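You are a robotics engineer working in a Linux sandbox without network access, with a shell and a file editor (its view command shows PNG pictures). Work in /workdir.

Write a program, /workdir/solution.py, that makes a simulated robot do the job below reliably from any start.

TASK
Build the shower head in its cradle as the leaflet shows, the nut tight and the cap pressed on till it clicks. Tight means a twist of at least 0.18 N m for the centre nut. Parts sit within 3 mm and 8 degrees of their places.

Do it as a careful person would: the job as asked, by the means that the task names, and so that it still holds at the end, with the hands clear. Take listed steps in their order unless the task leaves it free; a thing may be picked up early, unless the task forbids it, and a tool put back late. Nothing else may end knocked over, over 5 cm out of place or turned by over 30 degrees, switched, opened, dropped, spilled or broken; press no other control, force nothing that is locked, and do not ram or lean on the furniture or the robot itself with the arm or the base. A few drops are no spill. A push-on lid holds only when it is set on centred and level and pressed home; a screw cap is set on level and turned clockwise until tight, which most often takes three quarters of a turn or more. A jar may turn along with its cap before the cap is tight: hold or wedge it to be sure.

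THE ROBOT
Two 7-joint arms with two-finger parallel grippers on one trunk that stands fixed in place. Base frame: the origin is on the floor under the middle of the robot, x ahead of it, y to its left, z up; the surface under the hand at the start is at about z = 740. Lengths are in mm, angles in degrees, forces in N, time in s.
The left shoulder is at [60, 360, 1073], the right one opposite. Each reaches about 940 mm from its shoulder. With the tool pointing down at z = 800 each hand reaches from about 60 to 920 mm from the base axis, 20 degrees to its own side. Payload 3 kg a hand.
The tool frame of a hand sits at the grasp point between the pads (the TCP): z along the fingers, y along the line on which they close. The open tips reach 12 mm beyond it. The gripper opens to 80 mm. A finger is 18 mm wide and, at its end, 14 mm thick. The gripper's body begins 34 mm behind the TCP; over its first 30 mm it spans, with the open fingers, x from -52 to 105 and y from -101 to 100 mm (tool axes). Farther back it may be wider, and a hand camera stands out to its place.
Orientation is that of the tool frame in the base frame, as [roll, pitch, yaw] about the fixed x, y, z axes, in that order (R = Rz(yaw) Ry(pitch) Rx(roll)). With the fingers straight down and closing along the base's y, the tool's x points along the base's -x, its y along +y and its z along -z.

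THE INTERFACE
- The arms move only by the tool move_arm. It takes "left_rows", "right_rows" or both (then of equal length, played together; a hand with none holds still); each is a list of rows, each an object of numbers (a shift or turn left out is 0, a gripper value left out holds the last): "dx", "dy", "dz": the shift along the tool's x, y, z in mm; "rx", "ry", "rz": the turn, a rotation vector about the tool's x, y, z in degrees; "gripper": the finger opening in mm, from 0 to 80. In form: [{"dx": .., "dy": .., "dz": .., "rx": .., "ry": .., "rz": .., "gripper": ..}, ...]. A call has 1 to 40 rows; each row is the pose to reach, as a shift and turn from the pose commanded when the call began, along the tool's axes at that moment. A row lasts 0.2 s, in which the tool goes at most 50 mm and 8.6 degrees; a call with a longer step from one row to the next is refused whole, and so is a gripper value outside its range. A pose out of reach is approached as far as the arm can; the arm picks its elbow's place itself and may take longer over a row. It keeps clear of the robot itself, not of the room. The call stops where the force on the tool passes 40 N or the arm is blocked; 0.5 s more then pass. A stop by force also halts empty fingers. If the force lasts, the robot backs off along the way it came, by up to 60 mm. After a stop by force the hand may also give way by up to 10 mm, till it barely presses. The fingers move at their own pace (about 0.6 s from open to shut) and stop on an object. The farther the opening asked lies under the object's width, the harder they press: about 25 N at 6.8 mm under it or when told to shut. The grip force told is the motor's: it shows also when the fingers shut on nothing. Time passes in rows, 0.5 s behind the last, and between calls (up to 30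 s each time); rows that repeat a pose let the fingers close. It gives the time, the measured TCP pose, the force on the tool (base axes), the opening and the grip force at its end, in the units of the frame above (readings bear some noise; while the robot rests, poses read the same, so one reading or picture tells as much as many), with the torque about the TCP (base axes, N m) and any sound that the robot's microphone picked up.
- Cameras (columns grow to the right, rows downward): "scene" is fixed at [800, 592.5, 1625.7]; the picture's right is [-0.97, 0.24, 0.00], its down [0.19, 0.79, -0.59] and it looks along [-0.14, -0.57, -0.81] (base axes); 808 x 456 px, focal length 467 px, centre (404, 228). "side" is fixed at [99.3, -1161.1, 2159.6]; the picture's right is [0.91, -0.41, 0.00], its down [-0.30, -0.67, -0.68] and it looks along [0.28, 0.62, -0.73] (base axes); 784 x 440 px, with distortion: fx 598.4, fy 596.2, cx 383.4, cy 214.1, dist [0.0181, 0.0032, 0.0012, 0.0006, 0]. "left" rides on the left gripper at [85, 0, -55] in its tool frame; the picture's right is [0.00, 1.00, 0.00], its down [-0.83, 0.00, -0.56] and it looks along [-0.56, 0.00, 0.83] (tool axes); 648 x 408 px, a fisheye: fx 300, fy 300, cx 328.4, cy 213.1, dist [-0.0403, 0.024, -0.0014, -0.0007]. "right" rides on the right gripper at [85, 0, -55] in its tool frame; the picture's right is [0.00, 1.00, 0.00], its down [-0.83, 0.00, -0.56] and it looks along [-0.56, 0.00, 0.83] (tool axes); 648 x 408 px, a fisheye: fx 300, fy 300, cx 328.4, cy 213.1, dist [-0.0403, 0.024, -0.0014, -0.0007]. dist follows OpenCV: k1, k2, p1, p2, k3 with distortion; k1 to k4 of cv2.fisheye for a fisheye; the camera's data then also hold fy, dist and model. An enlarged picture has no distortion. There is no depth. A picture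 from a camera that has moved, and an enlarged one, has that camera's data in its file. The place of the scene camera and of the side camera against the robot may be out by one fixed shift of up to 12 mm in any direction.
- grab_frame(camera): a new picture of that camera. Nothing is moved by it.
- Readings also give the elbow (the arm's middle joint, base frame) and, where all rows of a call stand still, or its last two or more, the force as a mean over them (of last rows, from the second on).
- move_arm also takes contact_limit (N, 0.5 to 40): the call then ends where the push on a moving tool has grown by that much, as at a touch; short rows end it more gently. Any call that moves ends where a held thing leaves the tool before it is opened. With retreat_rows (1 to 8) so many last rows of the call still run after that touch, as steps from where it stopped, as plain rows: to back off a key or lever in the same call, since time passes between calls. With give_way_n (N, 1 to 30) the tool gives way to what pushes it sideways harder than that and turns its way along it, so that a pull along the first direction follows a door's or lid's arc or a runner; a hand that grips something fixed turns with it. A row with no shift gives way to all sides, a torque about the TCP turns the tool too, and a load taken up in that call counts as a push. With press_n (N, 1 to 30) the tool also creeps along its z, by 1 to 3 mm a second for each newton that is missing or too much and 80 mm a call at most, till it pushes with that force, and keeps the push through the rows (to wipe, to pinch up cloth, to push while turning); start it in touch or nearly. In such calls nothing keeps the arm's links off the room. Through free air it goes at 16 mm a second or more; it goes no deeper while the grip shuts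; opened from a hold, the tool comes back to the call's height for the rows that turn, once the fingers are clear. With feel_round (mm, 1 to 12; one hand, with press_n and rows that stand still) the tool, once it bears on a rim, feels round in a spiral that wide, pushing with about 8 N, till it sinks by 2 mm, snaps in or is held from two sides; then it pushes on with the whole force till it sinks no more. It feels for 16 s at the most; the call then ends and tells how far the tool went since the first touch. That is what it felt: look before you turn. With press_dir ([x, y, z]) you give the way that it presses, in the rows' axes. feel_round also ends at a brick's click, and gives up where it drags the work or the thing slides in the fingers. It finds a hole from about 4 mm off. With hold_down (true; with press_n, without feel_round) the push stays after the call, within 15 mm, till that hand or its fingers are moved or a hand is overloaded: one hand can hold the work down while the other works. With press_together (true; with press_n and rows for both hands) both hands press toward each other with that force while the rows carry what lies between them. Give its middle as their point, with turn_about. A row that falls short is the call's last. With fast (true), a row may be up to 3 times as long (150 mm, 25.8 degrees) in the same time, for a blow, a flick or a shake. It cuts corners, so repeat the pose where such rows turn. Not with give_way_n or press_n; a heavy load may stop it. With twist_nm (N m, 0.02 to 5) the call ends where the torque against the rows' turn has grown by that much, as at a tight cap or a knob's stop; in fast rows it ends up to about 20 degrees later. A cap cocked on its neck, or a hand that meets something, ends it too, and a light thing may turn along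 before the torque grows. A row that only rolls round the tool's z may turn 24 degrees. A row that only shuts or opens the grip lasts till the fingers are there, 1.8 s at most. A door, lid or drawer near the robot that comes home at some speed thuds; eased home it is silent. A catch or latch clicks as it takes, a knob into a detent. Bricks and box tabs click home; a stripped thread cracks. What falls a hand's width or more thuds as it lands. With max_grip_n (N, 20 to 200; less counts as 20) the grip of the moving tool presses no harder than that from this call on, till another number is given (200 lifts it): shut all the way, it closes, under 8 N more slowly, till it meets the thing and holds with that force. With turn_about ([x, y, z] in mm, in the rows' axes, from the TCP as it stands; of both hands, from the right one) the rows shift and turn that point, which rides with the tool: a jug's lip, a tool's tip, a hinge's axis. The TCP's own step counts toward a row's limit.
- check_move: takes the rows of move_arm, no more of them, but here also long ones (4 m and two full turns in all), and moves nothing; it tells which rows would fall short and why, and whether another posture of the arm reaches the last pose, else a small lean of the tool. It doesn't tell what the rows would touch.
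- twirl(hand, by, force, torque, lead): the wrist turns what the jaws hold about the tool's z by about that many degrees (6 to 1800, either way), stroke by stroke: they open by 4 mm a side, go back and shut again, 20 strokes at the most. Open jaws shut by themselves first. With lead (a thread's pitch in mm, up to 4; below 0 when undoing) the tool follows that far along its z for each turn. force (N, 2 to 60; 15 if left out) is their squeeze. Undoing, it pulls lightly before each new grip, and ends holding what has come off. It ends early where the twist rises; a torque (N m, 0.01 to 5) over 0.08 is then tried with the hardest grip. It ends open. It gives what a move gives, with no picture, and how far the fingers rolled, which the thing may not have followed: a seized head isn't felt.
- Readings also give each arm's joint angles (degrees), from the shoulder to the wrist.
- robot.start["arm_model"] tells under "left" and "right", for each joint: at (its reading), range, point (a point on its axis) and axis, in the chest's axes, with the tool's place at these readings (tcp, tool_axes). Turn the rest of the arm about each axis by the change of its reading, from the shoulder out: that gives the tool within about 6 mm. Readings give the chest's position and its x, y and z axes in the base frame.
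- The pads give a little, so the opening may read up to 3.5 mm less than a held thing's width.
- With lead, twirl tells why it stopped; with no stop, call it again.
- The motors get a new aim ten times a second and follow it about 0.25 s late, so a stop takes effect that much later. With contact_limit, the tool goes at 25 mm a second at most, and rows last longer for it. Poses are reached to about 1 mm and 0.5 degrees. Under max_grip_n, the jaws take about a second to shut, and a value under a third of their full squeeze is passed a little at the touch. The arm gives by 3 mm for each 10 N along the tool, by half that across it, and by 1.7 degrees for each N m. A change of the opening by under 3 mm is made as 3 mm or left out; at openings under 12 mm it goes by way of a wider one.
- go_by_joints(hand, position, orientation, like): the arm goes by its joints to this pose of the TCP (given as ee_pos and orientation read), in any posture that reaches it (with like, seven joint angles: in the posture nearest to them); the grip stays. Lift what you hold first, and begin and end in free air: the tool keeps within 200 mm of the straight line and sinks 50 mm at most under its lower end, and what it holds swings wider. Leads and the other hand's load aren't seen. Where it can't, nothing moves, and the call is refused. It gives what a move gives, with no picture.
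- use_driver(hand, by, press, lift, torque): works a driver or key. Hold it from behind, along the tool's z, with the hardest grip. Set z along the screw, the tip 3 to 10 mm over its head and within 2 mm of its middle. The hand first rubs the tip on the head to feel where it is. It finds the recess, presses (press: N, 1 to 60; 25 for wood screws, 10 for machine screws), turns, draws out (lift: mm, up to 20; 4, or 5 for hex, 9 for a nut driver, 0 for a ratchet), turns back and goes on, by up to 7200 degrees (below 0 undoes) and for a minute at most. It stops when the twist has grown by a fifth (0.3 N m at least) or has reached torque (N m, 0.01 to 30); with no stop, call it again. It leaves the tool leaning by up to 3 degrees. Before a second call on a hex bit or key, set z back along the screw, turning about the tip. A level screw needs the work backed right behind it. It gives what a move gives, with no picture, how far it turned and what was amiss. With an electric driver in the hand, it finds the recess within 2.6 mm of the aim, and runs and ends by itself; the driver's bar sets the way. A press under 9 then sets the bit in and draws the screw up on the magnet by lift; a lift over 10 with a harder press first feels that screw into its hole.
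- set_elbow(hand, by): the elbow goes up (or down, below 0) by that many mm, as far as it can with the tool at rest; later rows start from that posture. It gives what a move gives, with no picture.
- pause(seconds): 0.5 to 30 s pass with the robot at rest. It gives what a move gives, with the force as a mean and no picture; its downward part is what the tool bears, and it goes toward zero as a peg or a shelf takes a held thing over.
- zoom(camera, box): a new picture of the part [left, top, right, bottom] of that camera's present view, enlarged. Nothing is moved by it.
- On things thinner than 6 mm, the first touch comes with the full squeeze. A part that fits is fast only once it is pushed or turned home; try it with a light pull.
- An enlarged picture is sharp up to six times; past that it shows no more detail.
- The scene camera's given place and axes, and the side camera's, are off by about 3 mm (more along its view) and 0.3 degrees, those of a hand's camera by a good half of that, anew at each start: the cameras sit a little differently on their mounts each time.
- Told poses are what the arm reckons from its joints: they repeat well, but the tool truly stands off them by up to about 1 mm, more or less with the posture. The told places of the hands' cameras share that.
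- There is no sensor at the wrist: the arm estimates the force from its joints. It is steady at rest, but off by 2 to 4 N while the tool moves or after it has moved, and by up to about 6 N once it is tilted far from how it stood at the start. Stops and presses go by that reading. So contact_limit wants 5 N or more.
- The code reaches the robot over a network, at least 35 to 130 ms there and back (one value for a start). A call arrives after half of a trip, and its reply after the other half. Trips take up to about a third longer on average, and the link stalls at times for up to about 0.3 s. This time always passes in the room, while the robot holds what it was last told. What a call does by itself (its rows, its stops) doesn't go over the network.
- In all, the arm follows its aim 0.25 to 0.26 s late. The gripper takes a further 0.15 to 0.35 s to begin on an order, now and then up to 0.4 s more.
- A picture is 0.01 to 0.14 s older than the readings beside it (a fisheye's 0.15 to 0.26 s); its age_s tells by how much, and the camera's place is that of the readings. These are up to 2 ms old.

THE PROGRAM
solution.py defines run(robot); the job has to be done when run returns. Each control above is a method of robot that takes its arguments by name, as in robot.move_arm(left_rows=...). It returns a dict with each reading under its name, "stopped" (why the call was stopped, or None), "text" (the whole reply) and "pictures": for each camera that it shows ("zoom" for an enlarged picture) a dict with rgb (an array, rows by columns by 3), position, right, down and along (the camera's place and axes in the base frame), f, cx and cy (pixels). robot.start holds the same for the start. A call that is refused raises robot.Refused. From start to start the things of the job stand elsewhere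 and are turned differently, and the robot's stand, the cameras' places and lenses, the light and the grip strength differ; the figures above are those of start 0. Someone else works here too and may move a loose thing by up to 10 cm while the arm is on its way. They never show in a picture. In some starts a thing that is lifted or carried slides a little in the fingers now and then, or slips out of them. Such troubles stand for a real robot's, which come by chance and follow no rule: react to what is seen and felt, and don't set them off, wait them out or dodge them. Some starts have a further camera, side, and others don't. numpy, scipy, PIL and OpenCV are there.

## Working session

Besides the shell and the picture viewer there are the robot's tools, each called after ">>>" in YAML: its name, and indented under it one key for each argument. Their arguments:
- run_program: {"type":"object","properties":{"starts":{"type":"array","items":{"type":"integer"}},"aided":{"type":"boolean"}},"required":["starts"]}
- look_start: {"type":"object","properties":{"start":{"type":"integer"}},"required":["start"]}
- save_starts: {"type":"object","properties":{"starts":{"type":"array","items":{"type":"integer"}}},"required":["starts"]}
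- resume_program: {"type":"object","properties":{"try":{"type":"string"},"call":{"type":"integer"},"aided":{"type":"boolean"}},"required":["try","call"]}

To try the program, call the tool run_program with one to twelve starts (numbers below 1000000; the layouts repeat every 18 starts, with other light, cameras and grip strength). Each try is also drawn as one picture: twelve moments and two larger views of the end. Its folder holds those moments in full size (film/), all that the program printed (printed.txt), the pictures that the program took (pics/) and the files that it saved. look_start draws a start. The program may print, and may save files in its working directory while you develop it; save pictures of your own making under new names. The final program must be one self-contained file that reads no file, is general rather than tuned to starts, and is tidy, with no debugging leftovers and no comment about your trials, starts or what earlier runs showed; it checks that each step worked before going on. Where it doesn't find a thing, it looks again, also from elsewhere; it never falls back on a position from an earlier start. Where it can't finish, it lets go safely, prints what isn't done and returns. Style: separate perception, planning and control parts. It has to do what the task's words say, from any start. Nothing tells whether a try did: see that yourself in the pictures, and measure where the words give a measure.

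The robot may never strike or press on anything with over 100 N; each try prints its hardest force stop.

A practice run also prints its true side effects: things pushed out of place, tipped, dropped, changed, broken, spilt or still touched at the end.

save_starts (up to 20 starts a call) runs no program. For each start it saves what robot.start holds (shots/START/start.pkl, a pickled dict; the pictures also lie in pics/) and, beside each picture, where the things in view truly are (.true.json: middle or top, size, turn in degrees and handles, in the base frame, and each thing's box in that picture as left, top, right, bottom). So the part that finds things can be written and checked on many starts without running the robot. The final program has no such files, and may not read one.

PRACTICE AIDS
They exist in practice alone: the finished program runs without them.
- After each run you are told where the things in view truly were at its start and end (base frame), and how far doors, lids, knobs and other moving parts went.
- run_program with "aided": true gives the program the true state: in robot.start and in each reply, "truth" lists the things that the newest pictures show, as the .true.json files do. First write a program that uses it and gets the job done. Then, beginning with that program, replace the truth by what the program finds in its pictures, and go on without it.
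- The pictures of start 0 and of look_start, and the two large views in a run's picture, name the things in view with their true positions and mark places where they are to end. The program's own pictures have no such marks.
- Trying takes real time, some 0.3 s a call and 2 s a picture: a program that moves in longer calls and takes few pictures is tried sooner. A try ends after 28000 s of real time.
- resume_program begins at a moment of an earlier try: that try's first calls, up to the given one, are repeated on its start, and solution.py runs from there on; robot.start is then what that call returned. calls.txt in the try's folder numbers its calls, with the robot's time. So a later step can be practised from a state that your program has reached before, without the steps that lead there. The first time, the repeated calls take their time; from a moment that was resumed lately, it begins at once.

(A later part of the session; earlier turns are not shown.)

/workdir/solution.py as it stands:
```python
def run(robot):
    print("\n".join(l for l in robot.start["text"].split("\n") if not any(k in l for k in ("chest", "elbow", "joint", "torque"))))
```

View /workdir/view/sheet.png

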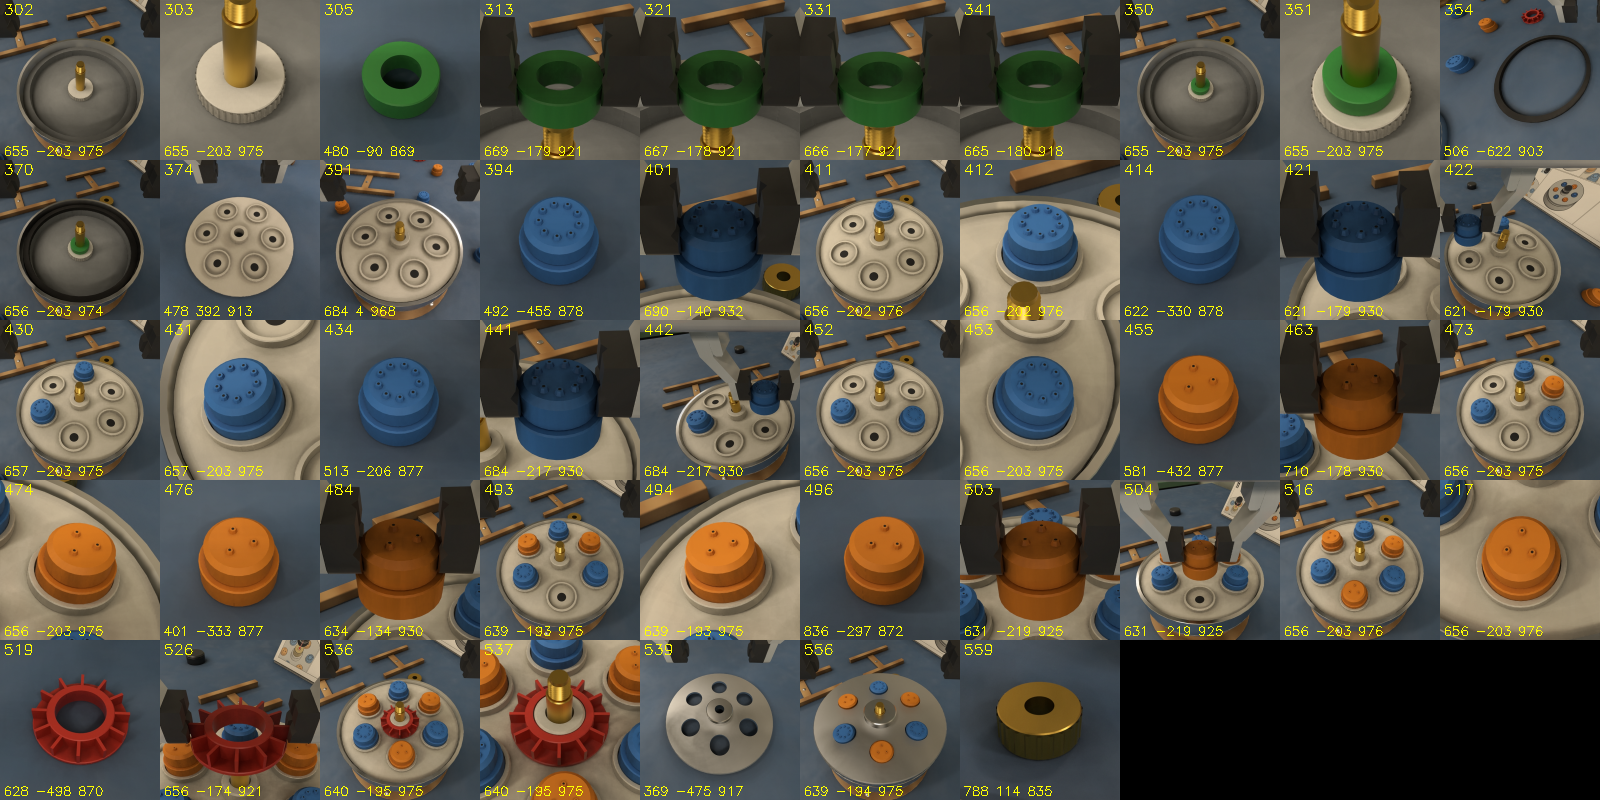

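>>> resume_program:
  try: "044_start770973"
  call: 274
  aided: true

```text
start 770973: the program ran to its end; ended at 542 s after 0 calls; force stops 1, the hardest at 40 N; side effects: hk limiter is still touched; picture: runs/049_start770973/film.png
truly, at the start (base frame, mm): white strainer middle [844.0, -406.0, 744.0], turned -15.0 degrees; flow limiter middle [491.0, -6.0, 744.0], turned 3.0 degrees; rubber seal middle [635.0, 95.0, 753.0], turned -90.0 degrees; pod carrier middle [536.0, 328.0, 747.0], turned -115.0 degrees; rain pod middle [564.0, -138.0, 750.0], turned -162.0 degrees; mist pod middle [824.0, -127.0, 750.0], turned -37.0 degrees; rain pod middle [556.0, -397.0, 750.0], turned -103.0 degrees; mist pod middle [444.0, -260.0, 750.0], turned -36.0 degrees; rain pod middle [674.0, -261.0, 750.0], turned -120.0 degrees; mist pod middle [647.0, -375.0, 750.0], turned 62.0 degrees; pulse turbine middle [699.0, -448.0, 745.0], turned 3.0 degrees; spray face middle [845.0, -486.0, 754.0], turned 124.0 degrees; centre nut middle [820.0, -38.0, 746.0], turned 30.0 degrees; trim cap middle [818.0, 280.0, 748.0], turned 164.0 degrees; shower housing middle [700.0, -100.0, 796.0], turned -90.0 degrees
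truly, at the end (base frame, mm): white strainer middle [700.0, -100.0, 793.0], turned 10.0 degrees; flow limiter middle [701.0, -99.0, 857.0], turned -12.0 degrees; rubber seal middle [577.0, -534.0, 743.0], turned -117.0 degrees; pod carrier middle [536.0, 328.0, 747.0], turned -115.0 degrees; rain pod middle [564.0, -138.0, 750.0], turned -162.0 degrees; mist pod middle [839.0, -207.0, 750.0], turned -32.0 degrees; rain pod middle [556.0, -397.0, 750.0], turned -103.0 degrees; mist pod middle [444.0, -260.0, 750.0], turned -36.0 degrees; rain pod middle [674.0, -261.0, 750.0], turned -120.0 degrees; mist pod middle [647.0, -375.0, 750.0], turned 62.0 degrees; pulse turbine middle [699.0, -448.0, 745.0], turned 3.0 degrees; spray face middle [414.0, -404.0, 750.0], turned 150.0 degrees; centre nut middle [810.0, 13.0, 746.0], turned 25.0 degrees; trim cap middle [818.0, 280.0, 748.0], turned 164.0 degrees; shower housing middle [700.0, -100.0, 796.0], turned -90.0 degrees; leaflet middle [1059.0, -12.0, 873.0], turned -87.0 degrees
t: 541.5
left_ee_pos: [399.5, 400.0, 1020.2]
left_orientation: [-179.6, 0.0, -179.9]
left_wrist_force: [0.4, -1.1, -0.1]
left_mean force: [0.45, -1.11, -0.03]
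left_gripper_width: 79.9
left_grasp_force: 0.0
right_ee_pos: [700.6, -99.7, 867.2]
right_orientation: [-179.5, 0.3, -111.2]
right_wrist_force: [2.5, -1.7, -0.3]
right_mean force: [2.52, -1.67, -0.22]
right_gripper_width: 23.4
right_grasp_force: 26.7
stops so far: 1, the hardest at 40 N
```

```bash
cd /workdir; sed -n 268,312p runs/044_start770973/calls.txt | tr '\n' ';' | sed 's/ s move_arm/m/g'
```

```text
268 528.8 s zoom;269 530.2m;270 532.7m;271 534.3m;272 535.1m;273 536.3m;274 541.5m;275 541.6 s zoom;276 541.8 s grab_frame;277 542.6m;278 544.0m;279 545.2m;280 546.2m;281 547.3m;282 548.9m;283 549.0 s zoom;284 549.1 s grab_frame;285 550.0m;286 551.4m;287 552.3m;288 553.3m;289 554.3m;290 555.5m;291 557.1m;292 557.2 s zoom;293 557.4 s grab_frame;294 558.2m;295 559.6m;296 560.6m;297 561.6m;298 562.5m;299 563.5m;300 564.8m;301 566.4m;302 566.5 s zoom;303 566.6 s grab_frame;304 567.5m;305 568.9m;306 569.8m;307 573.2m;308 574.6m;309 576.0m;310 578.8m;311 578.9 s zoom;312 579.1 s zoom;
```

```bash
cd /workdir; for r in 113,132 160,182; do sed -n ${r}p runs/044_start770973/calls.txt | tr '\n' ';' | sed 's/ s move_arm/m/g'; echo; done; grep -n -A14 ">> sweep" runs/048_start770973/log.txt | cut -c1-250 | head -70
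```

```text
113 230.9 s zoom;114 232.7m;115 235.3m;116 237.1m;117 237.8m;118 239.0m;119 245.9m;120 245.9 s grab_frame;121 246.1 s zoom;122 247.4m;123 252.0m;124 257.8m;125 259.8m;126 266.1m;127 266.1 s grab_frame;128 267.2m;129 269.4m;130 270.8m;131 272.0m;132 274.4m;
160 336.0 s zoom;161 337.8m;162 340.4m;163 341.8m;164 342.6m;165 343.8m;166 350.1m;167 353.2m;168 353.3 s grab_frame;169 353.5 s zoom;170 354.8m;171 359.1m;172 363.1m;173 365.1m;174 373.2m;175 376.2m;176 376.3 s grab_frame;177 377.4m;178 379.6m;179 381.1m;180 382.3m;181 385.5m;182 387.1m;
252:>> sweep mist pod@[ 824.   -128.    740.97] tilt 0.0 yaw 0.0 [ 811.97 -219.06  774.46] yaw -29.8 [ -0. -96.   0.]  [call 167]
253-   fit85 #168 mist pod [ 824.87 -127.04  742.18] tilt 0.1 yaw 0.0 sup 0.89 n 188 (moved [0.87 0.96 1.21])
254-   TRUE #169 rubber seal [848.0, -162.0, 844.0] yaw -16.0 tilt 8
255-#169 t=351.1 R  n=3 g=  -> [812.4, -219.2, 864.4] [172.3, -3.7, -29.9] F[1.1, -1.5, -0.6] T[0.05, 0.07, -0.02] w=5.6 gf=35.7 J[-6,61,33,60,-39,71,-122] 
256-   TRUE #170 rubber seal [848.0, -161.0, 753.0] yaw -16.0 tilt 8
257-#170 t=355.7 R  n=20 g= {'contact_limit': 7.0} -> [812.5, -218.2, 773.9] [172.2, -3.6, -29.4] F[2.5, -2.5, -0.9] T[0.17, 0.19, -0.05] w=5.6 gf=35.7 J[-4,70,30,56,-41,65,-122] 
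258-   TRUE #171 rubber seal [848.0, -256.0, 754.0] yaw -16.0 tilt 8
259-   TRUE #171 mist pod [836.0, -206.0, 750.0] yaw -23.0 tilt 0
260-#171 t=361.5 R  n=26 g= {'contact_limit': 7.0} -> [812.0, -313.6, 774.1] [172.2, -3.6, -29.9] F[1.1, -1.3, -1.4] T[0.12, 0.11, 0.2] w=5.6 gf=36.0 J[-14,67,31,64,-43,62,-126] 
261-   TRUE #172 rubber seal [848.0, -252.0, 779.0] yaw -16.0 tilt 8
262-#172 t=363.4 R  n=7 g=  -> [811.9, -309.2, 799.3] [172.2, -3.6, -29.9] F[-0.6, -0.2, -2.3] T[0.09, 0.01, 0.02] w=5.6 gf=35.6 J[-14,64,32,66,-42,63,-126] 
263->> put_aside   [call 172]
264-   TRUE #173 rubber seal [418.0, -398.0, 772.0] yaw -134.0 tilt 1
265-#173 t=369.9 R  n=28 g=  -> [382.6, -338.5, 784.5] [179.1, 0.4, -148.1] F[-0.1, -1.4, -0.9] T[0.13, 0.01, 0.01] w=5.6 gf=35.6 J[-19,10,15,166,-25,4,-11] 
266->> measure_load   [call 173]
--
328:>> sweep centre nut@[820.   -38.   740.97] tilt 0.0 yaw 0.0 [774.    41.35 801.12] yaw 39.9 [-16.56  61.82   0.  ]  [call 215]
329-   fit103 #216 centre nut [820.85 -38.62 740.83] tilt 0.1 yaw 0.0 sup 0.85 n 131 (moved [ 0.85 -0.62 -0.14])
330-   TRUE #217 rubber seal [821.0, -2.0, 859.0] yaw 73.0 tilt 20
331-#217 t=459.9 R  n=3 g=  -> [775.1, 40.3, 891.7] [-162.7, -17.4, 39.8] F[-0.2, 1.3, -0.8] T[-0.2, -0.06, 0.03] w=5.6 gf=32.0 J[-5,75,61,58,-42,58,-185] 
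332-   TRUE #218 rubber seal [821.0, -2.0, 768.0] yaw 73.0 tilt 20
333-#218 t=464.5 R  n=20 g= {'contact_limit': 7.0} -> [774.8, 40.4, 800.6] [-162.7, -17.4, 39.9] F[1.4, 2.2, -1.3] T[-0.19, 0.11, 0.13] w=5.6 gf=32.1 J[-2,83,57,54,-43,52,-188] 
334-   TRUE #219 rubber seal [804.0, 59.0, 769.0] yaw 73.0 tilt 19
335-   TRUE #219 centre nut [808.0, 11.0, 746.0] yaw 27.0 tilt 0
336-#219 t=468.7 R  n=18 g= {'contact_limit': 7.0} -> [757.6, 102.3, 800.4] [-162.7, -17.4, 39.8] F[1.0, 0.9, -2.1] T[-0.01, 0.05, 0.2] w=5.6 gf=32.2 J[8,85,56,44,-42,54,-186] 
337-   TRUE #220 rubber seal [805.0, 54.0, 794.0] yaw 73.0 tilt 19
338-#220 t=470.7 R  n=7 g=  -> [759.0, 97.2, 825.7] [-162.7, -17.4, 39.8] F[1.9, 1.4, -1.2] T[-0.27, 0.16, 0.19] w=5.6 gf=32.0 J[6,82,57,48,-42,54,-185] 
339->> put_aside   [call 220]
340-   TRUE #221 rubber seal [575.0, -417.0, 787.0] yaw -82.0 tilt 4
341-#221 t=478.6 R  n=36 g=  -> [638.5, -443.7, 803.0] [-176.6, -10.3, -113.5] F[1.1, -1.3, -0.2] T[0.17, 0.12, -0.03] w=5.6 gf=32.6 J[-29,34,22,117,-40,37,-44] 
342-   TRUE #222 rubber seal [578.0, -535.0, 774.0] yaw -128.0 tilt 1
--
405:>> sweep centre nut@[808.    10.   740.97] tilt 0.0 yaw 0.0 [724.78  62.45 801.11] yaw -121.4 [-12.    20.78   0.  ]  [call 264]
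406-   fit121 #265 centre nut [809.45  11.35 740.4 ] tilt 0.0 yaw -0.0 sup 0.78 n 78 (moved [ 1.45  1.35 -0.57])
407-   TRUE #266 rubber seal [783.0, 37.0, 858.0] yaw -168.0 tilt 20
408-#266 t=561.2 R  n=3 g=  -> [725.9, 63.3, 890.6] [162.4, 9.3, -121.4] F[0.0, 0.9, -0.8] T[-0.1, -0.03, 0.14] w=5.6 gf=36.3 J[21,62,14,51,8,70,-35] 
409-   TRUE #267 rubber seal [782.0, 38.0, 769.0] yaw -168.0 tilt 20
410-#267 t=565.6 R  n=19 g= {'contact_limit': 7.0} -> [725.6, 64.0, 801.1] [162.4, 9.3, -121.4] F[1.0, 1.3, -0.6] T[-0.06, -0.01, 0.21] w=5.6 gf=37.2 J[22,70,14,48,7,64,-37] 
411-   TRUE #268 rubber seal [772.0, 58.0, 769.0] yaw -168.0 tilt 20
412-   TRUE #268 centre nut [802.0, 22.0, 746.0] yaw 23.0 tilt 0
413-#268 t=567.5 R  n=7 g= {'contact_limit': 7.0} -> [714.4, 83.9, 800.5] [163.0, 9.5, -121.3] F[0.2, 0.6, -0.7] T[-0.01, -0.06, -0.03] w=5.6 gf=37.0 J[23,70,14,49,7,62,-35] 
414-   TRUE #269 rubber seal [774.0, 53.0, 794.0] yaw -168.0 tilt 20
415-#269 t=569.5 R  n=7 g=  -> [716.6, 78.9, 826.2] [163.0, 9.4, -121.4] F[0.1, 1.1, -1.8] T[-0.11, 0.04, 0.1] w=5.6 gf=36.4 J[22,66,14,52,7,63,-35] 
416->> put_aside   [call 269]
417-   TRUE #270 rubber seal [418.0, -397.0, 779.0] yaw 158.0 tilt 0
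418-#270 t=577.4 R  n=36 g=  -> [384.7, -335.9, 791.7] [-179.9, -0.2, -153.1] F[2.2, -0.7, -1.9] T[0.17, 0.26, -0.05] w=5.6 gf=36.7 J[10,8,-4,168,5,5,-26] 
419-   TRUE #271 rubber seal [417.0, -398.0, 772.0] yaw 158.0 tilt 0
```

>>> resume_program:
  try: "044_start770973"
  call: 73

```text
start 770973: the program ran to its end; ended at 145 s after 0 calls; force stops 0; side effects: none; picture: runs/050_start770973/film.png
truly, at the start (base frame, mm): white strainer middle [844.0, -406.0, 744.0], turned -15.0 degrees; flow limiter middle [491.0, -6.0, 744.0], turned 3.0 degrees; rubber seal middle [635.0, 95.0, 753.0], turned -90.0 degrees; pod carrier middle [536.0, 328.0, 747.0], turned -115.0 degrees; rain pod middle [564.0, -138.0, 750.0], turned -162.0 degrees; mist pod middle [824.0, -127.0, 750.0], turned -37.0 degrees; rain pod middle [556.0, -397.0, 750.0], turned -103.0 degrees; mist pod middle [444.0, -260.0, 750.0], turned -36.0 degrees; rain pod middle [674.0, -261.0, 750.0], turned -120.0 degrees; mist pod middle [647.0, -375.0, 750.0], turned 62.0 degrees; pulse turbine middle [699.0, -448.0, 745.0], turned 3.0 degrees; spray face middle [845.0, -486.0, 754.0], turned 124.0 degrees; centre nut middle [820.0, -38.0, 746.0], turned 30.0 degrees; trim cap middle [818.0, 280.0, 748.0], turned 164.0 degrees; shower housing middle [700.0, -100.0, 796.0], turned -90.0 degrees
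truly, at the end (base frame, mm): white strainer middle [844.0, -406.0, 744.0], turned -15.0 degrees; flow limiter middle [491.0, -6.0, 744.0], turned 3.0 degrees; rubber seal middle [616.0, 82.0, 752.0], turned -82.0 degrees; pod carrier middle [536.0, 328.0, 747.0], turned -115.0 degrees; rain pod middle [564.0, -138.0, 750.0], turned -162.0 degrees; mist pod middle [824.0, -127.0, 750.0], turned -37.0 degrees; rain pod middle [556.0, -397.0, 750.0], turned -103.0 degrees; mist pod middle [444.0, -260.0, 750.0], turned -36.0 degrees; rain pod middle [674.0, -261.0, 750.0], turned -120.0 degrees; mist pod middle [647.0, -375.0, 750.0], turned 62.0 degrees; pulse turbine middle [699.0, -448.0, 745.0], turned 3.0 degrees; spray face middle [845.0, -486.0, 754.0], turned 124.0 degrees; centre nut middle [820.0, -38.0, 746.0], turned 30.0 degrees; trim cap middle [818.0, 280.0, 748.0], turned 164.0 degrees; shower housing middle [700.0, -100.0, 796.0], turned -90.0 degrees; leaflet middle [1059.0, -12.0, 873.0], turned -87.0 degrees
t: 144.7
left_ee_pos: [399.3, 401.0, 1021.5]
left_orientation: [-180.0, -0.1, 179.8]
left_wrist_force: [-0.3, 0.3, 1.3]
left_mean force: [-0.29, 0.29, 1.36]
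left_gripper_width: 79.9
left_grasp_force: 0.0
right_ee_pos: [676.4, -112.2, 920.7]
right_orientation: [-180.0, -0.2, -153.1]
right_wrist_force: [-0.7, -1.4, -1.2]
right_mean force: [-0.58, -1.19, -1.06]
right_gripper_width: 79.9
right_grasp_force: 0.0
```

>>> resume_program:
  try: "044_start770973"
  call: 172

```text
start 770973: the program ran to its end; ended at 363 s after 0 calls; force stops 0; side effects: hk seal is still touched; picture: runs/051_start770973/film.png
truly, at the start (base frame, mm): white strainer middle [844.0, -406.0, 744.0], turned -15.0 degrees; flow limiter middle [491.0, -6.0, 744.0], turned 3.0 degrees; rubber seal middle [635.0, 95.0, 753.0], turned -90.0 degrees; pod carrier middle [536.0, 328.0, 747.0], turned -115.0 degrees; rain pod middle [564.0, -138.0, 750.0], turned -162.0 degrees; mist pod middle [824.0, -127.0, 750.0], turned -37.0 degrees; rain pod middle [556.0, -397.0, 750.0], turned -103.0 degrees; mist pod middle [444.0, -260.0, 750.0], turned -36.0 degrees; rain pod middle [674.0, -261.0, 750.0], turned -120.0 degrees; mist pod middle [647.0, -375.0, 750.0], turned 62.0 degrees; pulse turbine middle [699.0, -448.0, 745.0], turned 3.0 degrees; spray face middle [845.0, -486.0, 754.0], turned 124.0 degrees; centre nut middle [820.0, -38.0, 746.0], turned 30.0 degrees; trim cap middle [818.0, 280.0, 748.0], turned 164.0 degrees; shower housing middle [700.0, -100.0, 796.0], turned -90.0 degrees
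truly, at the end (base frame, mm): white strainer middle [844.0, -406.0, 744.0], turned -15.0 degrees; flow limiter middle [491.0, -6.0, 744.0], turned 3.0 degrees; rubber seal middle [803.0, 59.0, 769.0], turned 80.0 degrees; pod carrier middle [536.0, 328.0, 747.0], turned -115.0 degrees; rain pod middle [564.0, -138.0, 750.0], turned -162.0 degrees; mist pod middle [839.0, -207.0, 750.0], turned -32.0 degrees; rain pod middle [556.0, -397.0, 750.0], turned -103.0 degrees; mist pod middle [444.0, -260.0, 750.0], turned -36.0 degrees; rain pod middle [674.0, -261.0, 750.0], turned -120.0 degrees; mist pod middle [647.0, -375.0, 750.0], turned 62.0 degrees; pulse turbine middle [699.0, -448.0, 745.0], turned 3.0 degrees; spray face middle [845.0, -486.0, 754.0], turned 124.0 degrees; centre nut middle [810.0, 13.0, 746.0], turned 25.0 degrees; trim cap middle [818.0, 280.0, 748.0], turned 164.0 degrees; shower housing middle [700.0, -100.0, 796.0], turned -90.0 degrees; leaflet middle [1059.0, -12.0, 873.0], turned -87.0 degrees
t: 363.1
left_ee_pos: [401.8, 400.1, 1022.1]
left_orientation: [179.8, -0.1, 179.6]
left_wrist_force: [0.8, 2.1, 0.1]
left_gripper_width: 79.9
left_grasp_force: 0.0
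right_ee_pos: [755.8, 100.3, 799.9]
right_orientation: [-161.3, -17.0, 40.4]
right_wrist_force: [0.8, 1.4, -3.2]
right_gripper_width: 5.9
right_grasp_force: 35.4
```

```bash
cd /workdir; sed -n 172,268p runs/044_start770973/calls.txt | tr '\n' ';' | sed 's/ s move_arm/m/g; s/ s grab_frame/G/g'; echo; grep -n -A16 ">> put_aside" runs/048_start770973/log.txt | cut -c1-250 | tail -40
```

```text
172 363.1m;173 365.1m;174 373.2m;175 376.2m;176 376.3G;177 377.4m;178 379.6m;179 381.1m;180 382.3m;181 385.5m;182 387.1m;183 387.1G;184 389.7m;185 389.8G;186 391.9m;187 392.0G;188 394.4m;189 394.4G;190 395.8m;191 395.9G;192 397.7m;193 397.7G;194 400.3m;195 401.9m;196 402.0G;197 403.8m;198 403.8G;199 405.2m;200 405.3G;201 407.5m;202 407.6G;203 409.0m;204 409.0G;205 410.8m;206 410.9G;207 413.5m;208 428.1m;209 428.2 s zoom;210 429.9m;211 432.5m;212 434.1m;213 434.9m;214 436.1m;215 442.4m;216 442.4G;217 443.6m;218 445.8m;219 447.4m;220 448.6m;221 451.8m;222 453.2m;223 453.2G;224 455.2m;225 455.2G;226 456.6m;227 456.7G;228 459.7m;229 459.7G;230 461.9m;231 461.9G;232 463.7m;233 463.8G;234 466.0m;235 467.4m;236 467.4G;237 469.2m;238 469.3G;239 470.7m;240 470.8G;241 473.1m;242 473.2G;243 474.6m;244 474.6G;245 476.4m;246 476.5G;247 479.3m;248 494.8m;249 495.1 s zoom;250 496.4m;251 498.8m;252 500.4m;253 501.2m;254 502.4m;255 508.2m;256 508.3 s zoom;257 508.5G;258 509.3m;259 510.7m;260 511.9m;261 515.3m;262 516.9m;263 518.2m;264 521.1m;265 521.2 s zoom;266 521.4 s zoom;267 528.8m;268 528.8 s zoom;
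490-   fit140 #317 strainer [701.45 -99.49 780.75] tilt 1.8 yaw -0.0 sup 0.27 n 84 (moved [ 0.97  0.68 -9.23])
491->> inspect strainer 45  [call 317]
492-#318 t=657.5 R  n=12 g=80.0  -> [689.4, -125.1, 921.1] [-179.8, 0.0, -112.7] F[1.8, -0.3, -1.0] T[0.08, 0.14, 0.06] w=79.5 gf=0.1 J[22,31,-1,98,1,51,-47] 
493-   fit141 #319 housing [ 700.34 -100.07  741.12] tilt 0.0 yaw -0.0 sup 0.94 n 418 (moved [-0.14  0.09  0.14])
--
553:>> put_aside   [call 360]
554-   TRUE #361 spray face [576.0, -542.0, 779.0] yaw 150.0 tilt 0
555-#361 t=737.3 R  n=20 g=  -> [575.9, -542.2, 795.1] [-179.9, 4.2, -150.0] F[0.9, -0.8, -1.7] T[-0.06, 0.02, 0.0] w=37.3 gf=26.7 J[-14,28,-4,128,14,22,-61] 
556->> measure_load   [call 361]
557-   fit165 #362 spray face [ 576.32 -541.97  770.94] tilt 0.1 yaw 0.2 sup 0.83 n 392 (moved [ 0.47 -0.63 -0.05])
558-<< measure_load True
559-   load [ 1.8  -0.07 24.3 ] [0.05 4.34 0.07]
560-   TRUE #363 spray face [576.0, -540.0, 769.0] yaw 150.0 tilt 0
561-#363 t=738.5 R  n=2 g=  -> [575.5, -540.2, 784.8] [-179.9, 4.2, -150.5] F[0.7, -0.2, -1.5] T[-0.08, 0.04, 0.0] w=37.3 gf=26.8 J[-14,29,-4,128,14,20,-61] 
562-   TRUE #364 spray face [576.0, -540.0, 750.0] yaw 150.0 tilt 0
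563-#364 t=740.7 R  n=8 g= {'contact_limit': 7.0} -> [575.6, -539.8, 765.7] [-179.9, 4.5, -150.2] F[2.3, -0.7, -0.6] T[0.02, 0.18, 0.07] w=37.3 gf=27.1 J[-16,32,-3,128,15,18,-62] 
564-#365 t=742.2 R  n=3 g=48.0  -> [575.6, -539.8, 765.7] [-180.0, 4.5, -150.1] F[2.3, -0.6, -0.2] T[0.01, 0.14, 0.07] w=48.2 gf=0.1 J[-16,32,-3,128,15,18,-62] 
565-#366 t=743.4 R  n=3 g=  -> [575.5, -540.1, 795.7] [-180.0, 4.5, -150.2] F[2.1, -1.2, -1.5] T[0.1, 0.14, 0.05] w=48.2 gf=0.1 J[-15,27,-4,129,14,22,-61] 
566->> survey   [call 366]
567-#367 t=746.2 R  n=11 g=  -> [399.3, -401.5, 1020.0] [-179.8, 0.3, 180.0] F[1.7, -0.7, -1.8] T[0.11, 0.04, 0.11] w=48.2 gf=0.1 J[-8,-34,1,159,0,54,-7] 
568-#368 t=747.7 L  n=4 g=80.0  -> [475.0, 491.0, 1041.7] [179.9, -17.9, -179.9] F[-1.0, -1.0, -0.1] T[0.06, -0.18, -0.03] w=79.9 gf=0.0 J[0,-7,-15,129,-7,76,-12] 
569-#370 t=749.8 L  n=6 g=80.0  -> [645.1, 489.7, 1040.2] [-180.0, -18.2, -179.9] F[-0.7, -0.5, 1.0] T[-0.12, -0.19, -0.06] w=79.9 gf=0.0 J[0,22,-13,91,1,85,-13] 
--
1178:>> put_aside   [call 637]
1179-   TRUE #638 centre nut [670.0, 290.0, 777.0] yaw -177.0 tilt 0
1180-#638 t=1226.9 L  n=27 g=  -> [670.3, 288.0, 786.7] [179.8, 16.9, -103.8] F[0.0, -0.2, 2.7] T[-0.12, -0.05, 0.03] w=28.4 gf=27.0 J[61,57,-52,110,42,39,64] 
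1181->> measure_load   [call 638]
1182-   fit250 #639 centre nut [669.9  288.91 771.82] tilt 0.7 yaw 160.1 sup 0.96 n 80 (moved [-0.52 -1.11  0.31])
1183-<< measure_load True
1184-   load [ 3.11  0.28 14.4 ] [ 0.15 17.48 -0.25]
1185-   TRUE #640 centre nut [671.0, 291.0, 765.0] yaw -177.0 tilt 0
1186-#640 t=1228.0 L  n=2 g=  -> [670.6, 288.5, 775.2] [-179.8, 17.3, -104.2] F[0.0, 1.2, 2.4] T[-0.24, 0.13, -0.06] w=28.4 gf=27.3 J[60,58,-51,110,43,37,64] 
1187-   TRUE #641 centre nut [671.0, 291.0, 747.0] yaw -177.0 tilt 0
1188-#641 t=1230.2 L  n=8 g= {'contact_limit': 7.0} -> [670.2, 289.4, 756.7] [-179.8, 17.3, -103.7] F[-0.2, -0.7, 2.9] T[-0.11, 0.09, -0.03] w=28.4 gf=27.0 J[58,60,-49,108,44,36,64] 
1189-   TRUE #642 centre nut [670.0, 291.0, 746.0] yaw -177.0 tilt 0
1190-#642 t=1231.8 L  n=3 g=40.0  -> [670.2, 289.4, 756.7] [-179.4, 17.7, -103.6] F[0.8, -0.9, 2.4] T[-0.06, 0.1, 0.04] w=40.6 gf=0.0 J[59,60,-49,109,44,35,65] 
1191-#643 t=1233.1 L  n=3 g=  -> [670.2, 289.2, 786.8] [-179.4, 17.6, -103.6] F[-0.1, 0.2, -0.4] T[0.02, 0.01, -0.09] w=40.6 gf=0.1 J[61,57,-52,110,42,37,65] 
1192->> survey   [call 643]
1193-#644 t=1237.6 L  n=16 g=  -> [402.3, 399.7, 1022.2] [-180.0, -0.5, -179.8] F[-1.1, 0.2, 0.2] T[-0.01, -0.04, 0.03] w=40.6 gf=0.1 J[133,42,-140,157,29,62,-30] 
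1194-#645 t=1243.6 L go_by_joints n= g= {'position': [402.3, 399.7, 1022.2], 'orientation': [-180.0, -0.5, -179.8], 'like': [0.0, 42.2, -0.0, 156.7, 0.0, 62.0, -0.0]} -> [402.7, 399.4, 1022.0] [-179.8, -0.6, -179.6] F[0.0, -0.7, -0.6] T[0.06, -0.09, 
```

>>> resume_program:
  try: "044_start770973"
  call: 216

```text
start 770973: the program ran to its end; ended at 441 s after 0 calls; force stops 0; side effects: hk face is still touched; picture: runs/052_start770973/film.png
truly, at the start (base frame, mm): white strainer middle [844.0, -406.0, 744.0], turned -15.0 degrees; flow limiter middle [491.0, -6.0, 744.0], turned 3.0 degrees; rubber seal middle [635.0, 95.0, 753.0], turned -90.0 degrees; pod carrier middle [536.0, 328.0, 747.0], turned -115.0 degrees; rain pod middle [564.0, -138.0, 750.0], turned -162.0 degrees; mist pod middle [824.0, -127.0, 750.0], turned -37.0 degrees; rain pod middle [556.0, -397.0, 750.0], turned -103.0 degrees; mist pod middle [444.0, -260.0, 750.0], turned -36.0 degrees; rain pod middle [674.0, -261.0, 750.0], turned -120.0 degrees; mist pod middle [647.0, -375.0, 750.0], turned 62.0 degrees; pulse turbine middle [699.0, -448.0, 745.0], turned 3.0 degrees; spray face middle [845.0, -486.0, 754.0], turned 124.0 degrees; centre nut middle [820.0, -38.0, 746.0], turned 30.0 degrees; trim cap middle [818.0, 280.0, 748.0], turned 164.0 degrees; shower housing middle [700.0, -100.0, 796.0], turned -90.0 degrees
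truly, at the end (base frame, mm): white strainer middle [844.0, -405.0, 744.0], turned -15.0 degrees; flow limiter middle [491.0, -6.0, 744.0], turned 3.0 degrees; rubber seal middle [578.0, -533.0, 743.0], turned -121.0 degrees; pod carrier middle [536.0, 328.0, 747.0], turned -115.0 degrees; rain pod middle [564.0, -138.0, 750.0], turned -162.0 degrees; mist pod middle [839.0, -207.0, 750.0], turned -32.0 degrees; rain pod middle [556.0, -397.0, 750.0], turned -103.0 degrees; mist pod middle [444.0, -260.0, 750.0], turned -36.0 degrees; rain pod middle [674.0, -261.0, 750.0], turned -120.0 degrees; mist pod middle [647.0, -375.0, 750.0], turned 62.0 degrees; pulse turbine middle [699.0, -448.0, 745.0], turned 3.0 degrees; spray face middle [414.0, -406.0, 778.0], turned 150.0 degrees; centre nut middle [810.0, 13.0, 746.0], turned 25.0 degrees; trim cap middle [818.0, 280.0, 748.0], turned 164.0 degrees; shower housing middle [700.0, -100.0, 796.0], turned -90.0 degrees
taken
```

>>> resume_program:
  try: "044_start770973"
  call: 218

```text
start 770973: the program ran to its end; ended at 445 s after 0 calls; force stops 0; side effects: hk face is still touched; picture: runs/053_start770973/film.png
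truly, at the start (base frame, mm): white strainer middle [844.0, -406.0, 744.0], turned -15.0 degrees; flow limiter middle [491.0, -6.0, 744.0], turned 3.0 degrees; rubber seal middle [635.0, 95.0, 753.0], turned -90.0 degrees; pod carrier middle [536.0, 328.0, 747.0], turned -115.0 degrees; rain pod middle [564.0, -138.0, 750.0], turned -162.0 degrees; mist pod middle [824.0, -127.0, 750.0], turned -37.0 degrees; rain pod middle [556.0, -397.0, 750.0], turned -103.0 degrees; mist pod middle [444.0, -260.0, 750.0], turned -36.0 degrees; rain pod middle [674.0, -261.0, 750.0], turned -120.0 degrees; mist pod middle [647.0, -375.0, 750.0], turned 62.0 degrees; pulse turbine middle [699.0, -448.0, 745.0], turned 3.0 degrees; spray face middle [845.0, -486.0, 754.0], turned 124.0 degrees; centre nut middle [820.0, -38.0, 746.0], turned 30.0 degrees; trim cap middle [818.0, 280.0, 748.0], turned 164.0 degrees; shower housing middle [700.0, -100.0, 796.0], turned -90.0 degrees
truly, at the end (base frame, mm): white strainer middle [844.0, -405.0, 744.0], turned -15.0 degrees; flow limiter middle [491.0, -6.0, 744.0], turned 3.0 degrees; rubber seal middle [578.0, -533.0, 743.0], turned -121.0 degrees; pod carrier middle [536.0, 328.0, 747.0], turned -115.0 degrees; rain pod middle [564.0, -138.0, 750.0], turned -162.0 degrees; mist pod middle [839.0, -207.0, 750.0], turned -32.0 degrees; rain pod middle [556.0, -397.0, 750.0], turned -103.0 degrees; mist pod middle [444.0, -260.0, 750.0], turned -36.0 degrees; rain pod middle [674.0, -261.0, 750.0], turned -120.0 degrees; mist pod middle [647.0, -375.0, 750.0], turned 62.0 degrees; pulse turbine middle [699.0, -448.0, 745.0], turned 3.0 degrees; spray face middle [414.0, -403.0, 750.0], turned 147.0 degrees; centre nut middle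 [810.0, 13.0, 746.0], turned 25.0 degrees; trim cap middle [818.0, 280.0, 748.0], turned 164.0 degrees; shower housing middle [700.0, -100.0, 796.0], turned -90.0 degrees
t: 444.8
left_ee_pos: [400.5, 399.8, 1022.8]
left_orientation: [179.7, 0.0, 179.8]
left_wrist_force: [-0.1, 1.5, 0.4]
left_gripper_width: 79.9
left_grasp_force: 0.0
right_ee_pos: [413.8, -404.1, 764.6]
right_orientation: [179.7, 3.4, -123.3]
right_wrist_force: [0.3, -1.1, -0.2]
right_gripper_width: 37.6
right_grasp_force: 27.3
```

>>> resume_program:
  try: "044_start770973"
  call: 261

```text
start 770973: the program ran to its end; ended at 513 s after 0 calls; force stops 0; side effects: hk strainer is still touched; picture: runs/054_start770973/film.png
truly, at the start (base frame, mm): white strainer middle [844.0, -406.0, 744.0], turned -15.0 degrees; flow limiter middle [491.0, -6.0, 744.0], turned 3.0 degrees; rubber seal middle [635.0, 95.0, 753.0], turned -90.0 degrees; pod carrier middle [536.0, 328.0, 747.0], turned -115.0 degrees; rain pod middle [564.0, -138.0, 750.0], turned -162.0 degrees; mist pod middle [824.0, -127.0, 750.0], turned -37.0 degrees; rain pod middle [556.0, -397.0, 750.0], turned -103.0 degrees; mist pod middle [444.0, -260.0, 750.0], turned -36.0 degrees; rain pod middle [674.0, -261.0, 750.0], turned -120.0 degrees; mist pod middle [647.0, -375.0, 750.0], turned 62.0 degrees; pulse turbine middle [699.0, -448.0, 745.0], turned 3.0 degrees; spray face middle [845.0, -486.0, 754.0], turned 124.0 degrees; centre nut middle [820.0, -38.0, 746.0], turned 30.0 degrees; trim cap middle [818.0, 280.0, 748.0], turned 164.0 degrees; shower housing middle [700.0, -100.0, 796.0], turned -90.0 degrees
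truly, at the end (base frame, mm): white strainer middle [700.0, -101.0, 802.0], turned 27.0 degrees; flow limiter middle [491.0, -6.0, 744.0], turned 3.0 degrees; rubber seal middle [578.0, -533.0, 743.0], turned -121.0 degrees; pod carrier middle [536.0, 328.0, 747.0], turned -115.0 degrees; rain pod middle [564.0, -138.0, 750.0], turned -162.0 degrees; mist pod middle [839.0, -207.0, 750.0], turned -32.0 degrees; rain pod middle [556.0, -397.0, 750.0], turned -103.0 degrees; mist pod middle [444.0, -260.0, 750.0], turned -36.0 degrees; rain pod middle [674.0, -261.0, 750.0], turned -120.0 degrees; mist pod middle [647.0, -375.0, 750.0], turned 62.0 degrees; pulse turbine middle [699.0, -448.0, 745.0], turned 3.0 degrees; spray face middle [414.0, -404.0, 750.0], turned 147.0 degrees; centre nut middle [810.0, 13.0, 746.0], turned 25.0 degrees; trim cap middle [818.0, 280.0, 748.0], turned 164.0 degrees; shower housing middle [700.0, -100.0, 796.0], turned -90.0 degrees; leaflet middle [1059.0, -12.0, 873.0], turned -87.0 degrees
t: 512.8
left_ee_pos: [400.0, 400.1, 1020.7]
left_orientation: [179.9, 0.1, -179.8]
left_wrist_force: [-0.3, -0.3, -0.4]
left_gripper_width: 79.9
left_grasp_force: 0.0
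right_ee_pos: [700.0, -100.0, 812.5]
right_orientation: [-180.0, -0.4, -113.1]
right_wrist_force: [0.4, -0.2, -0.5]
right_gripper_width: 32.3
right_grasp_force: 25.2
```

>>> resume_program:
  try: "044_start770973"
  call: 181

```text
start 770973: the program ran to its end; ended at 386 s after 0 calls; force stops 0; side effects: none; picture: runs/055_start770973/film.png
truly, at the start (base frame, mm): white strainer middle [844.0, -406.0, 744.0], turned -15.0 degrees; flow limiter middle [491.0, -6.0, 744.0], turned 3.0 degrees; rubber seal middle [635.0, 95.0, 753.0], turned -90.0 degrees; pod carrier middle [536.0, 328.0, 747.0], turned -115.0 degrees; rain pod middle [564.0, -138.0, 750.0], turned -162.0 degrees; mist pod middle [824.0, -127.0, 750.0], turned -37.0 degrees; rain pod middle [556.0, -397.0, 750.0], turned -103.0 degrees; mist pod middle [444.0, -260.0, 750.0], turned -36.0 degrees; rain pod middle [674.0, -261.0, 750.0], turned -120.0 degrees; mist pod middle [647.0, -375.0, 750.0], turned 62.0 degrees; pulse turbine middle [699.0, -448.0, 745.0], turned 3.0 degrees; spray face middle [845.0, -486.0, 754.0], turned 124.0 degrees; centre nut middle [820.0, -38.0, 746.0], turned 30.0 degrees; trim cap middle [818.0, 280.0, 748.0], turned 164.0 degrees; shower housing middle [700.0, -100.0, 796.0], turned -90.0 degrees
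truly, at the end (base frame, mm): white strainer middle [844.0, -406.0, 744.0], turned -15.0 degrees; flow limiter middle [491.0, -6.0, 744.0], turned 3.0 degrees; rubber seal middle [578.0, -533.0, 743.0], turned -121.0 degrees; pod carrier middle [536.0, 328.0, 747.0], turned -115.0 degrees; rain pod middle [564.0, -138.0, 750.0], turned -162.0 degrees; mist pod middle [839.0, -207.0, 750.0], turned -32.0 degrees; rain pod middle [556.0, -397.0, 750.0], turned -103.0 degrees; mist pod middle [444.0, -260.0, 750.0], turned -36.0 degrees; rain pod middle [674.0, -261.0, 750.0], turned -120.0 degrees; mist pod middle [647.0, -375.0, 750.0], turned 62.0 degrees; pulse turbine middle [699.0, -448.0, 745.0], turned 3.0 degrees; spray face middle [845.0, -486.0, 754.0], turned 124.0 degrees; centre nut middle [810.0, 13.0, 746.0], turned 25.0 degrees; trim cap middle [818.0, 280.0, 748.0], turned 164.0 degrees
t: 385.5
left_ee_pos: [402.2, 400.2, 1021.8]
left_orientation: [179.8, -0.1, 179.6]
left_wrist_force: [0.7, -0.3, -0.1]
left_gripper_width: 79.9
left_grasp_force: 0.0
right_ee_pos: [398.8, -400.3, 1020.1]
right_orientation: [-179.9, 0.1, 179.9]
right_wrist_force: [2.3, -1.6, -1.3]
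right_gripper_width: 17.2
right_grasp_force: 0.0
```

```bash
cd /workdir; for r in 049 052 054; do ls runs/${r}_start770973; wc -l runs/${r}_start770973/calls.txt; done; paste <(sed -n 170,262p runs/044_start770973/calls.txt) <(sed -n 170,262p runs/054_start770973/calls.txt) | head -100
```

```text
calls.txt
film
film.png
printed.txt
solution.py
274 runs/049_start770973/calls.txt
calls.txt
film
film.png
pics
printed.txt
solution.py
216 runs/052_start770973/calls.txt
calls.txt
film
film.png
printed.txt
solution.py
261 runs/054_start770973/calls.txt
170 354.8 s move_arm	170 354.8 s move_arm
171 359.1 s move_arm	171 359.1 s move_arm
172 363.1 s move_arm	172 363.1 s move_arm
173 365.1 s move_arm	173 365.1 s move_arm
174 373.2 s move_arm	174 373.2 s move_arm
175 376.2 s move_arm	175 376.2 s move_arm
176 376.3 s grab_frame	176 376.3 s grab_frame
177 377.4 s move_arm	177 377.4 s move_arm
178 379.6 s move_arm	178 379.6 s move_arm
179 381.1 s move_arm	179 381.1 s move_arm
180 382.3 s move_arm	180 382.3 s move_arm
181 385.5 s move_arm	181 385.5 s move_arm
182 387.1 s move_arm	182 387.1 s move_arm
183 387.1 s grab_frame	183 387.1 s grab_frame
184 389.7 s move_arm	184 389.7 s move_arm
185 389.8 s grab_frame	185 389.8 s grab_frame
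186 391.9 s move_arm	186 391.9 s move_arm
187 392.0 s grab_frame	187 392.0 s grab_frame
188 394.4 s move_arm	188 394.4 s move_arm
189 394.4 s grab_frame	189 394.4 s grab_frame
190 395.8 s move_arm	190 395.8 s move_arm
191 395.9 s grab_frame	191 395.9 s grab_frame
192 397.7 s move_arm	192 397.7 s move_arm
193 397.7 s grab_frame	193 397.7 s grab_frame
194 400.3 s move_arm	194 400.3 s move_arm
195 401.9 s move_arm	195 401.9 s move_arm
196 402.0 s grab_frame	196 402.0 s grab_frame
197 403.8 s move_arm	197 403.8 s move_arm
198 403.8 s grab_frame	198 403.8 s grab_frame
199 405.2 s move_arm	199 405.2 s move_arm
200 405.3 s grab_frame	200 405.3 s grab_frame
201 407.5 s move_arm	201 407.5 s move_arm
202 407.6 s grab_frame	202 407.6 s grab_frame
203 409.0 s move_arm	203 409.0 s move_arm
204 409.0 s grab_frame	204 409.0 s grab_frame
205 410.8 s move_arm	205 410.8 s move_arm
206 410.9 s grab_frame	206 410.9 s grab_frame
207 413.5 s move_arm	207 413.5 s move_arm
208 428.1 s move_arm	208 428.1 s move_arm
209 428.2 s zoom	209 428.2 s zoom
210 429.9 s move_arm	210 429.9 s move_arm
211 432.5 s move_arm	211 432.5 s move_arm
212 434.1 s move_arm	212 434.1 s move_arm
213 434.9 s move_arm	213 434.9 s move_arm
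214 436.1 s move_arm	214 436.1 s move_arm
215 442.4 s move_arm	215 442.4 s move_arm
216 442.4 s grab_frame	216 441.4 s grab_frame
217 443.6 s move_arm	217 442.6 s move_arm
218 445.8 s move_arm	218 444.8 s move_arm
219 447.4 s move_arm	219 446.3 s move_arm
220 448.6 s move_arm	220 447.5 s move_arm
221 451.8 s move_arm	221 450.7 s move_arm
222 453.2 s move_arm	222 452.1 s move_arm
223 453.2 s grab_frame	223 452.2 s grab_frame
224 455.2 s move_arm	224 454.0 s move_arm
225 455.2 s grab_frame	225 454.0 s grab_frame
226 456.6 s move_arm	226 455.4 s move_arm
227 456.7 s grab_frame	227 455.5 s grab_frame
228 459.7 s move_arm	228 457.7 s move_arm
229 459.7 s grab_frame	229 457.8 s grab_frame
230 461.9 s move_arm	230 459.1 s move_arm
231 461.9 s grab_frame	231 459.2 s grab_frame
232 463.7 s move_arm	232 461.0 s move_arm
233 463.8 s grab_frame	233 461.1 s grab_frame
234 466.0 s move_arm	234 463.3 s move_arm
235 467.4 s move_arm	235 464.7 s move_arm
236 467.4 s grab_frame	236 464.7 s grab_frame
237 469.2 s move_arm	237 466.5 s move_arm
238 469.3 s grab_frame	238 466.6 s grab_frame
239 470.7 s move_arm	239 468.0 s move_arm
240 470.8 s grab_frame	240 468.1 s grab_frame
241 473.1 s move_arm	241 470.4 s move_arm
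242 473.2 s grab_frame	242 470.4 s grab_frame
243 474.6 s move_arm	243 471.8 s move_arm
244 474.6 s grab_frame	244 471.9 s grab_frame
245 476.4 s move_arm	245 473.7 s move_arm
246 476.5 s grab_frame	246 473.8 s grab_frame
247 479.3 s move_arm	247 476.8 s move_arm
248 494.8 s move_arm	248 492.3 s move_arm
249 495.1 s zoom	249 492.6 s zoom
250 496.4 s move_arm	250 493.9 s move_arm
251 498.8 s move_arm	251 496.3 s move_arm
252 500.4 s move_arm	252 497.9 s move_arm
253 501.2 s move_arm	253 498.7 s move_arm
254 502.4 s move_arm	254 499.8 s move_arm
255 508.2 s move_arm	255 505.7 s move_arm
256 508.3 s zoom	256 505.8 s zoom
257 508.5 s grab_frame	257 505.9 s grab_frame
258 509.3 s move_arm	258 506.8 s move_arm
259 510.7 s move_arm	259 508.2 s move_arm
260 511.9 s move_arm	260 509.4 s move_arm
261 515.3 s move_arm	261 512.8 s move_arm
262 516.9 s move_arm	
```

>>> resume_program:
  try: "049_start770973"
  call: 221

```text
start 770973: the program ran to its end; ended at 451 s after 0 calls; force stops 0; side effects: none; picture: runs/056_start770973/film.png
truly, at the start (base frame, mm): white strainer middle [844.0, -406.0, 744.0], turned -15.0 degrees; flow limiter middle [491.0, -6.0, 744.0], turned 3.0 degrees; rubber seal middle [635.0, 95.0, 753.0], turned -90.0 degrees; pod carrier middle [536.0, 328.0, 747.0], turned -115.0 degrees; rain pod middle [564.0, -138.0, 750.0], turned -162.0 degrees; mist pod middle [824.0, -127.0, 750.0], turned -37.0 degrees; rain pod middle [556.0, -397.0, 750.0], turned -103.0 degrees; mist pod middle [444.0, -260.0, 750.0], turned -36.0 degrees; rain pod middle [674.0, -261.0, 750.0], turned -120.0 degrees; mist pod middle [647.0, -375.0, 750.0], turned 62.0 degrees; pulse turbine middle [699.0, -448.0, 745.0], turned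 3.0 degrees; spray face middle [845.0, -486.0, 754.0], turned 124.0 degrees; centre nut middle [820.0, -38.0, 746.0], turned 30.0 degrees; trim cap middle [818.0, 280.0, 748.0], turned 164.0 degrees; shower housing middle [700.0, -100.0, 796.0], turned -90.0 degrees
truly, at the end (base frame, mm): white strainer middle [844.0, -405.0, 744.0], turned -15.0 degrees; flow limiter middle [491.0, -6.0, 744.0], turned 3.0 degrees; rubber seal middle [578.0, -533.0, 743.0], turned -121.0 degrees; pod carrier middle [536.0, 328.0, 747.0], turned -115.0 degrees; rain pod middle [564.0, -138.0, 750.0], turned -162.0 degrees; mist pod middle [839.0, -207.0, 750.0], turned -32.0 degrees; rain pod middle [556.0, -397.0, 750.0], turned -103.0 degrees; mist pod middle [444.0, -260.0, 750.0], turned -36.0 degrees; rain pod middle [674.0, -261.0, 750.0], turned -120.0 degrees; mist pod middle [647.0, -375.0, 750.0], turned 62.0 degrees; pulse turbine middle [699.0, -448.0, 745.0], turned 3.0 degrees; spray face middle [414.0, -404.0, 750.0], turned 151.0 degrees; centre nut middle [810.0, 13.0, 746.0], turned 25.0 degrees; trim cap middle [818.0, 280.0, 748.0], turned 164.0 degrees
t: 450.7
left_ee_pos: [400.5, 399.6, 1022.8]
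left_orientation: [179.7, -0.1, 179.8]
left_wrist_force: [0.9, -0.7, 0.5]
left_gripper_width: 79.9
left_grasp_force: 0.0
right_ee_pos: [400.0, -400.0, 1021.8]
right_orientation: [-179.9, 0.1, 180.0]
right_wrist_force: [-0.9, -1.0, -1.1]
right_gripper_width: 48.2
right_grasp_force: 0.0
```

```bash
cd /workdir; paste <(sed -n 170,274p runs/044_start770973/calls.txt) <(sed -n 170,274p runs/049_start770973/calls.txt) | awk '$2!=$6' | head
```

```text
(no output)
```

```bash
cd /workdir; cp /tmp/final_044.py solution.py; for f in runs/0[2-4]*/log.txt; do l=$(grep -m1 -n "stops so far" $f); [ -n "$l" ] && echo "$f $(echo $l | cut -c1-420)"; done; ls runs/052_start770973/pics; ls runs/044_start770973/film
```

```text
runs/020_start12/log.txt 1375:#632 t=1150.7 L n=17 g= {'contact_limit': 38} -> [750.7, 0.1, 864.3] [-179.9, 0.0, 145.1] F[-0.6, 0.8, 3.0] T[-0.11, -0.05, -0.03] w=0.1 gf=0.1 stops so far: 1, the hardest at 40 N | stopped in row 16 (left hand): the force on the tool passed its limit at 40 N (the readings are from after the stop); the commanded pose is now the measured one
runs/029_start210/log.txt 1446:#703 t=1359.6 L n=2 g=0.0 {'max_grip_n': 30.0} -> [750.1, -0.1, 850.0] [-179.9, 0.1, 93.8] F[0.5, 0.3, 1.5] T[-0.2, -0.03, 0.04] w=28.3 gf=27.4 J[23,59,7,59,-7,62,-56] stops so far: 1, the hardest at 40 N | stopped in row 1 (right hand): the force on the tool passed its limit at 40 N (the readings are from after the stop); the commanded pose is now the measured one
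runs/037_start309/log.txt 1180:#555 t=1006.0 L n=16 g= {'contact_limit': 32} -> [651.2, -0.4, 863.1] [180.0, -0.2, 112.4] F[2.6, -0.1, 0.6] T[0.06, 0.29, 0.03] w=0.3 gf=0.1 J[18,40,15,92,-13,49,-28] heard: snap | stops so far: 1, the hardest at 40 N | stopped in row 16 (left hand): the force on the tool passed its limit at 40 N (the readings are from after the stop); the commanded pose is now the measured one
255_right.json
255_right.png
00_0s.png
01_51s.png
02_121s.png
03_171s.png
04_336s.png
05_529s.png
06_811s.png
07_1054s.png
08_1301s.png
09_1530s.png
10_1882s.png
11_2229s.png
```

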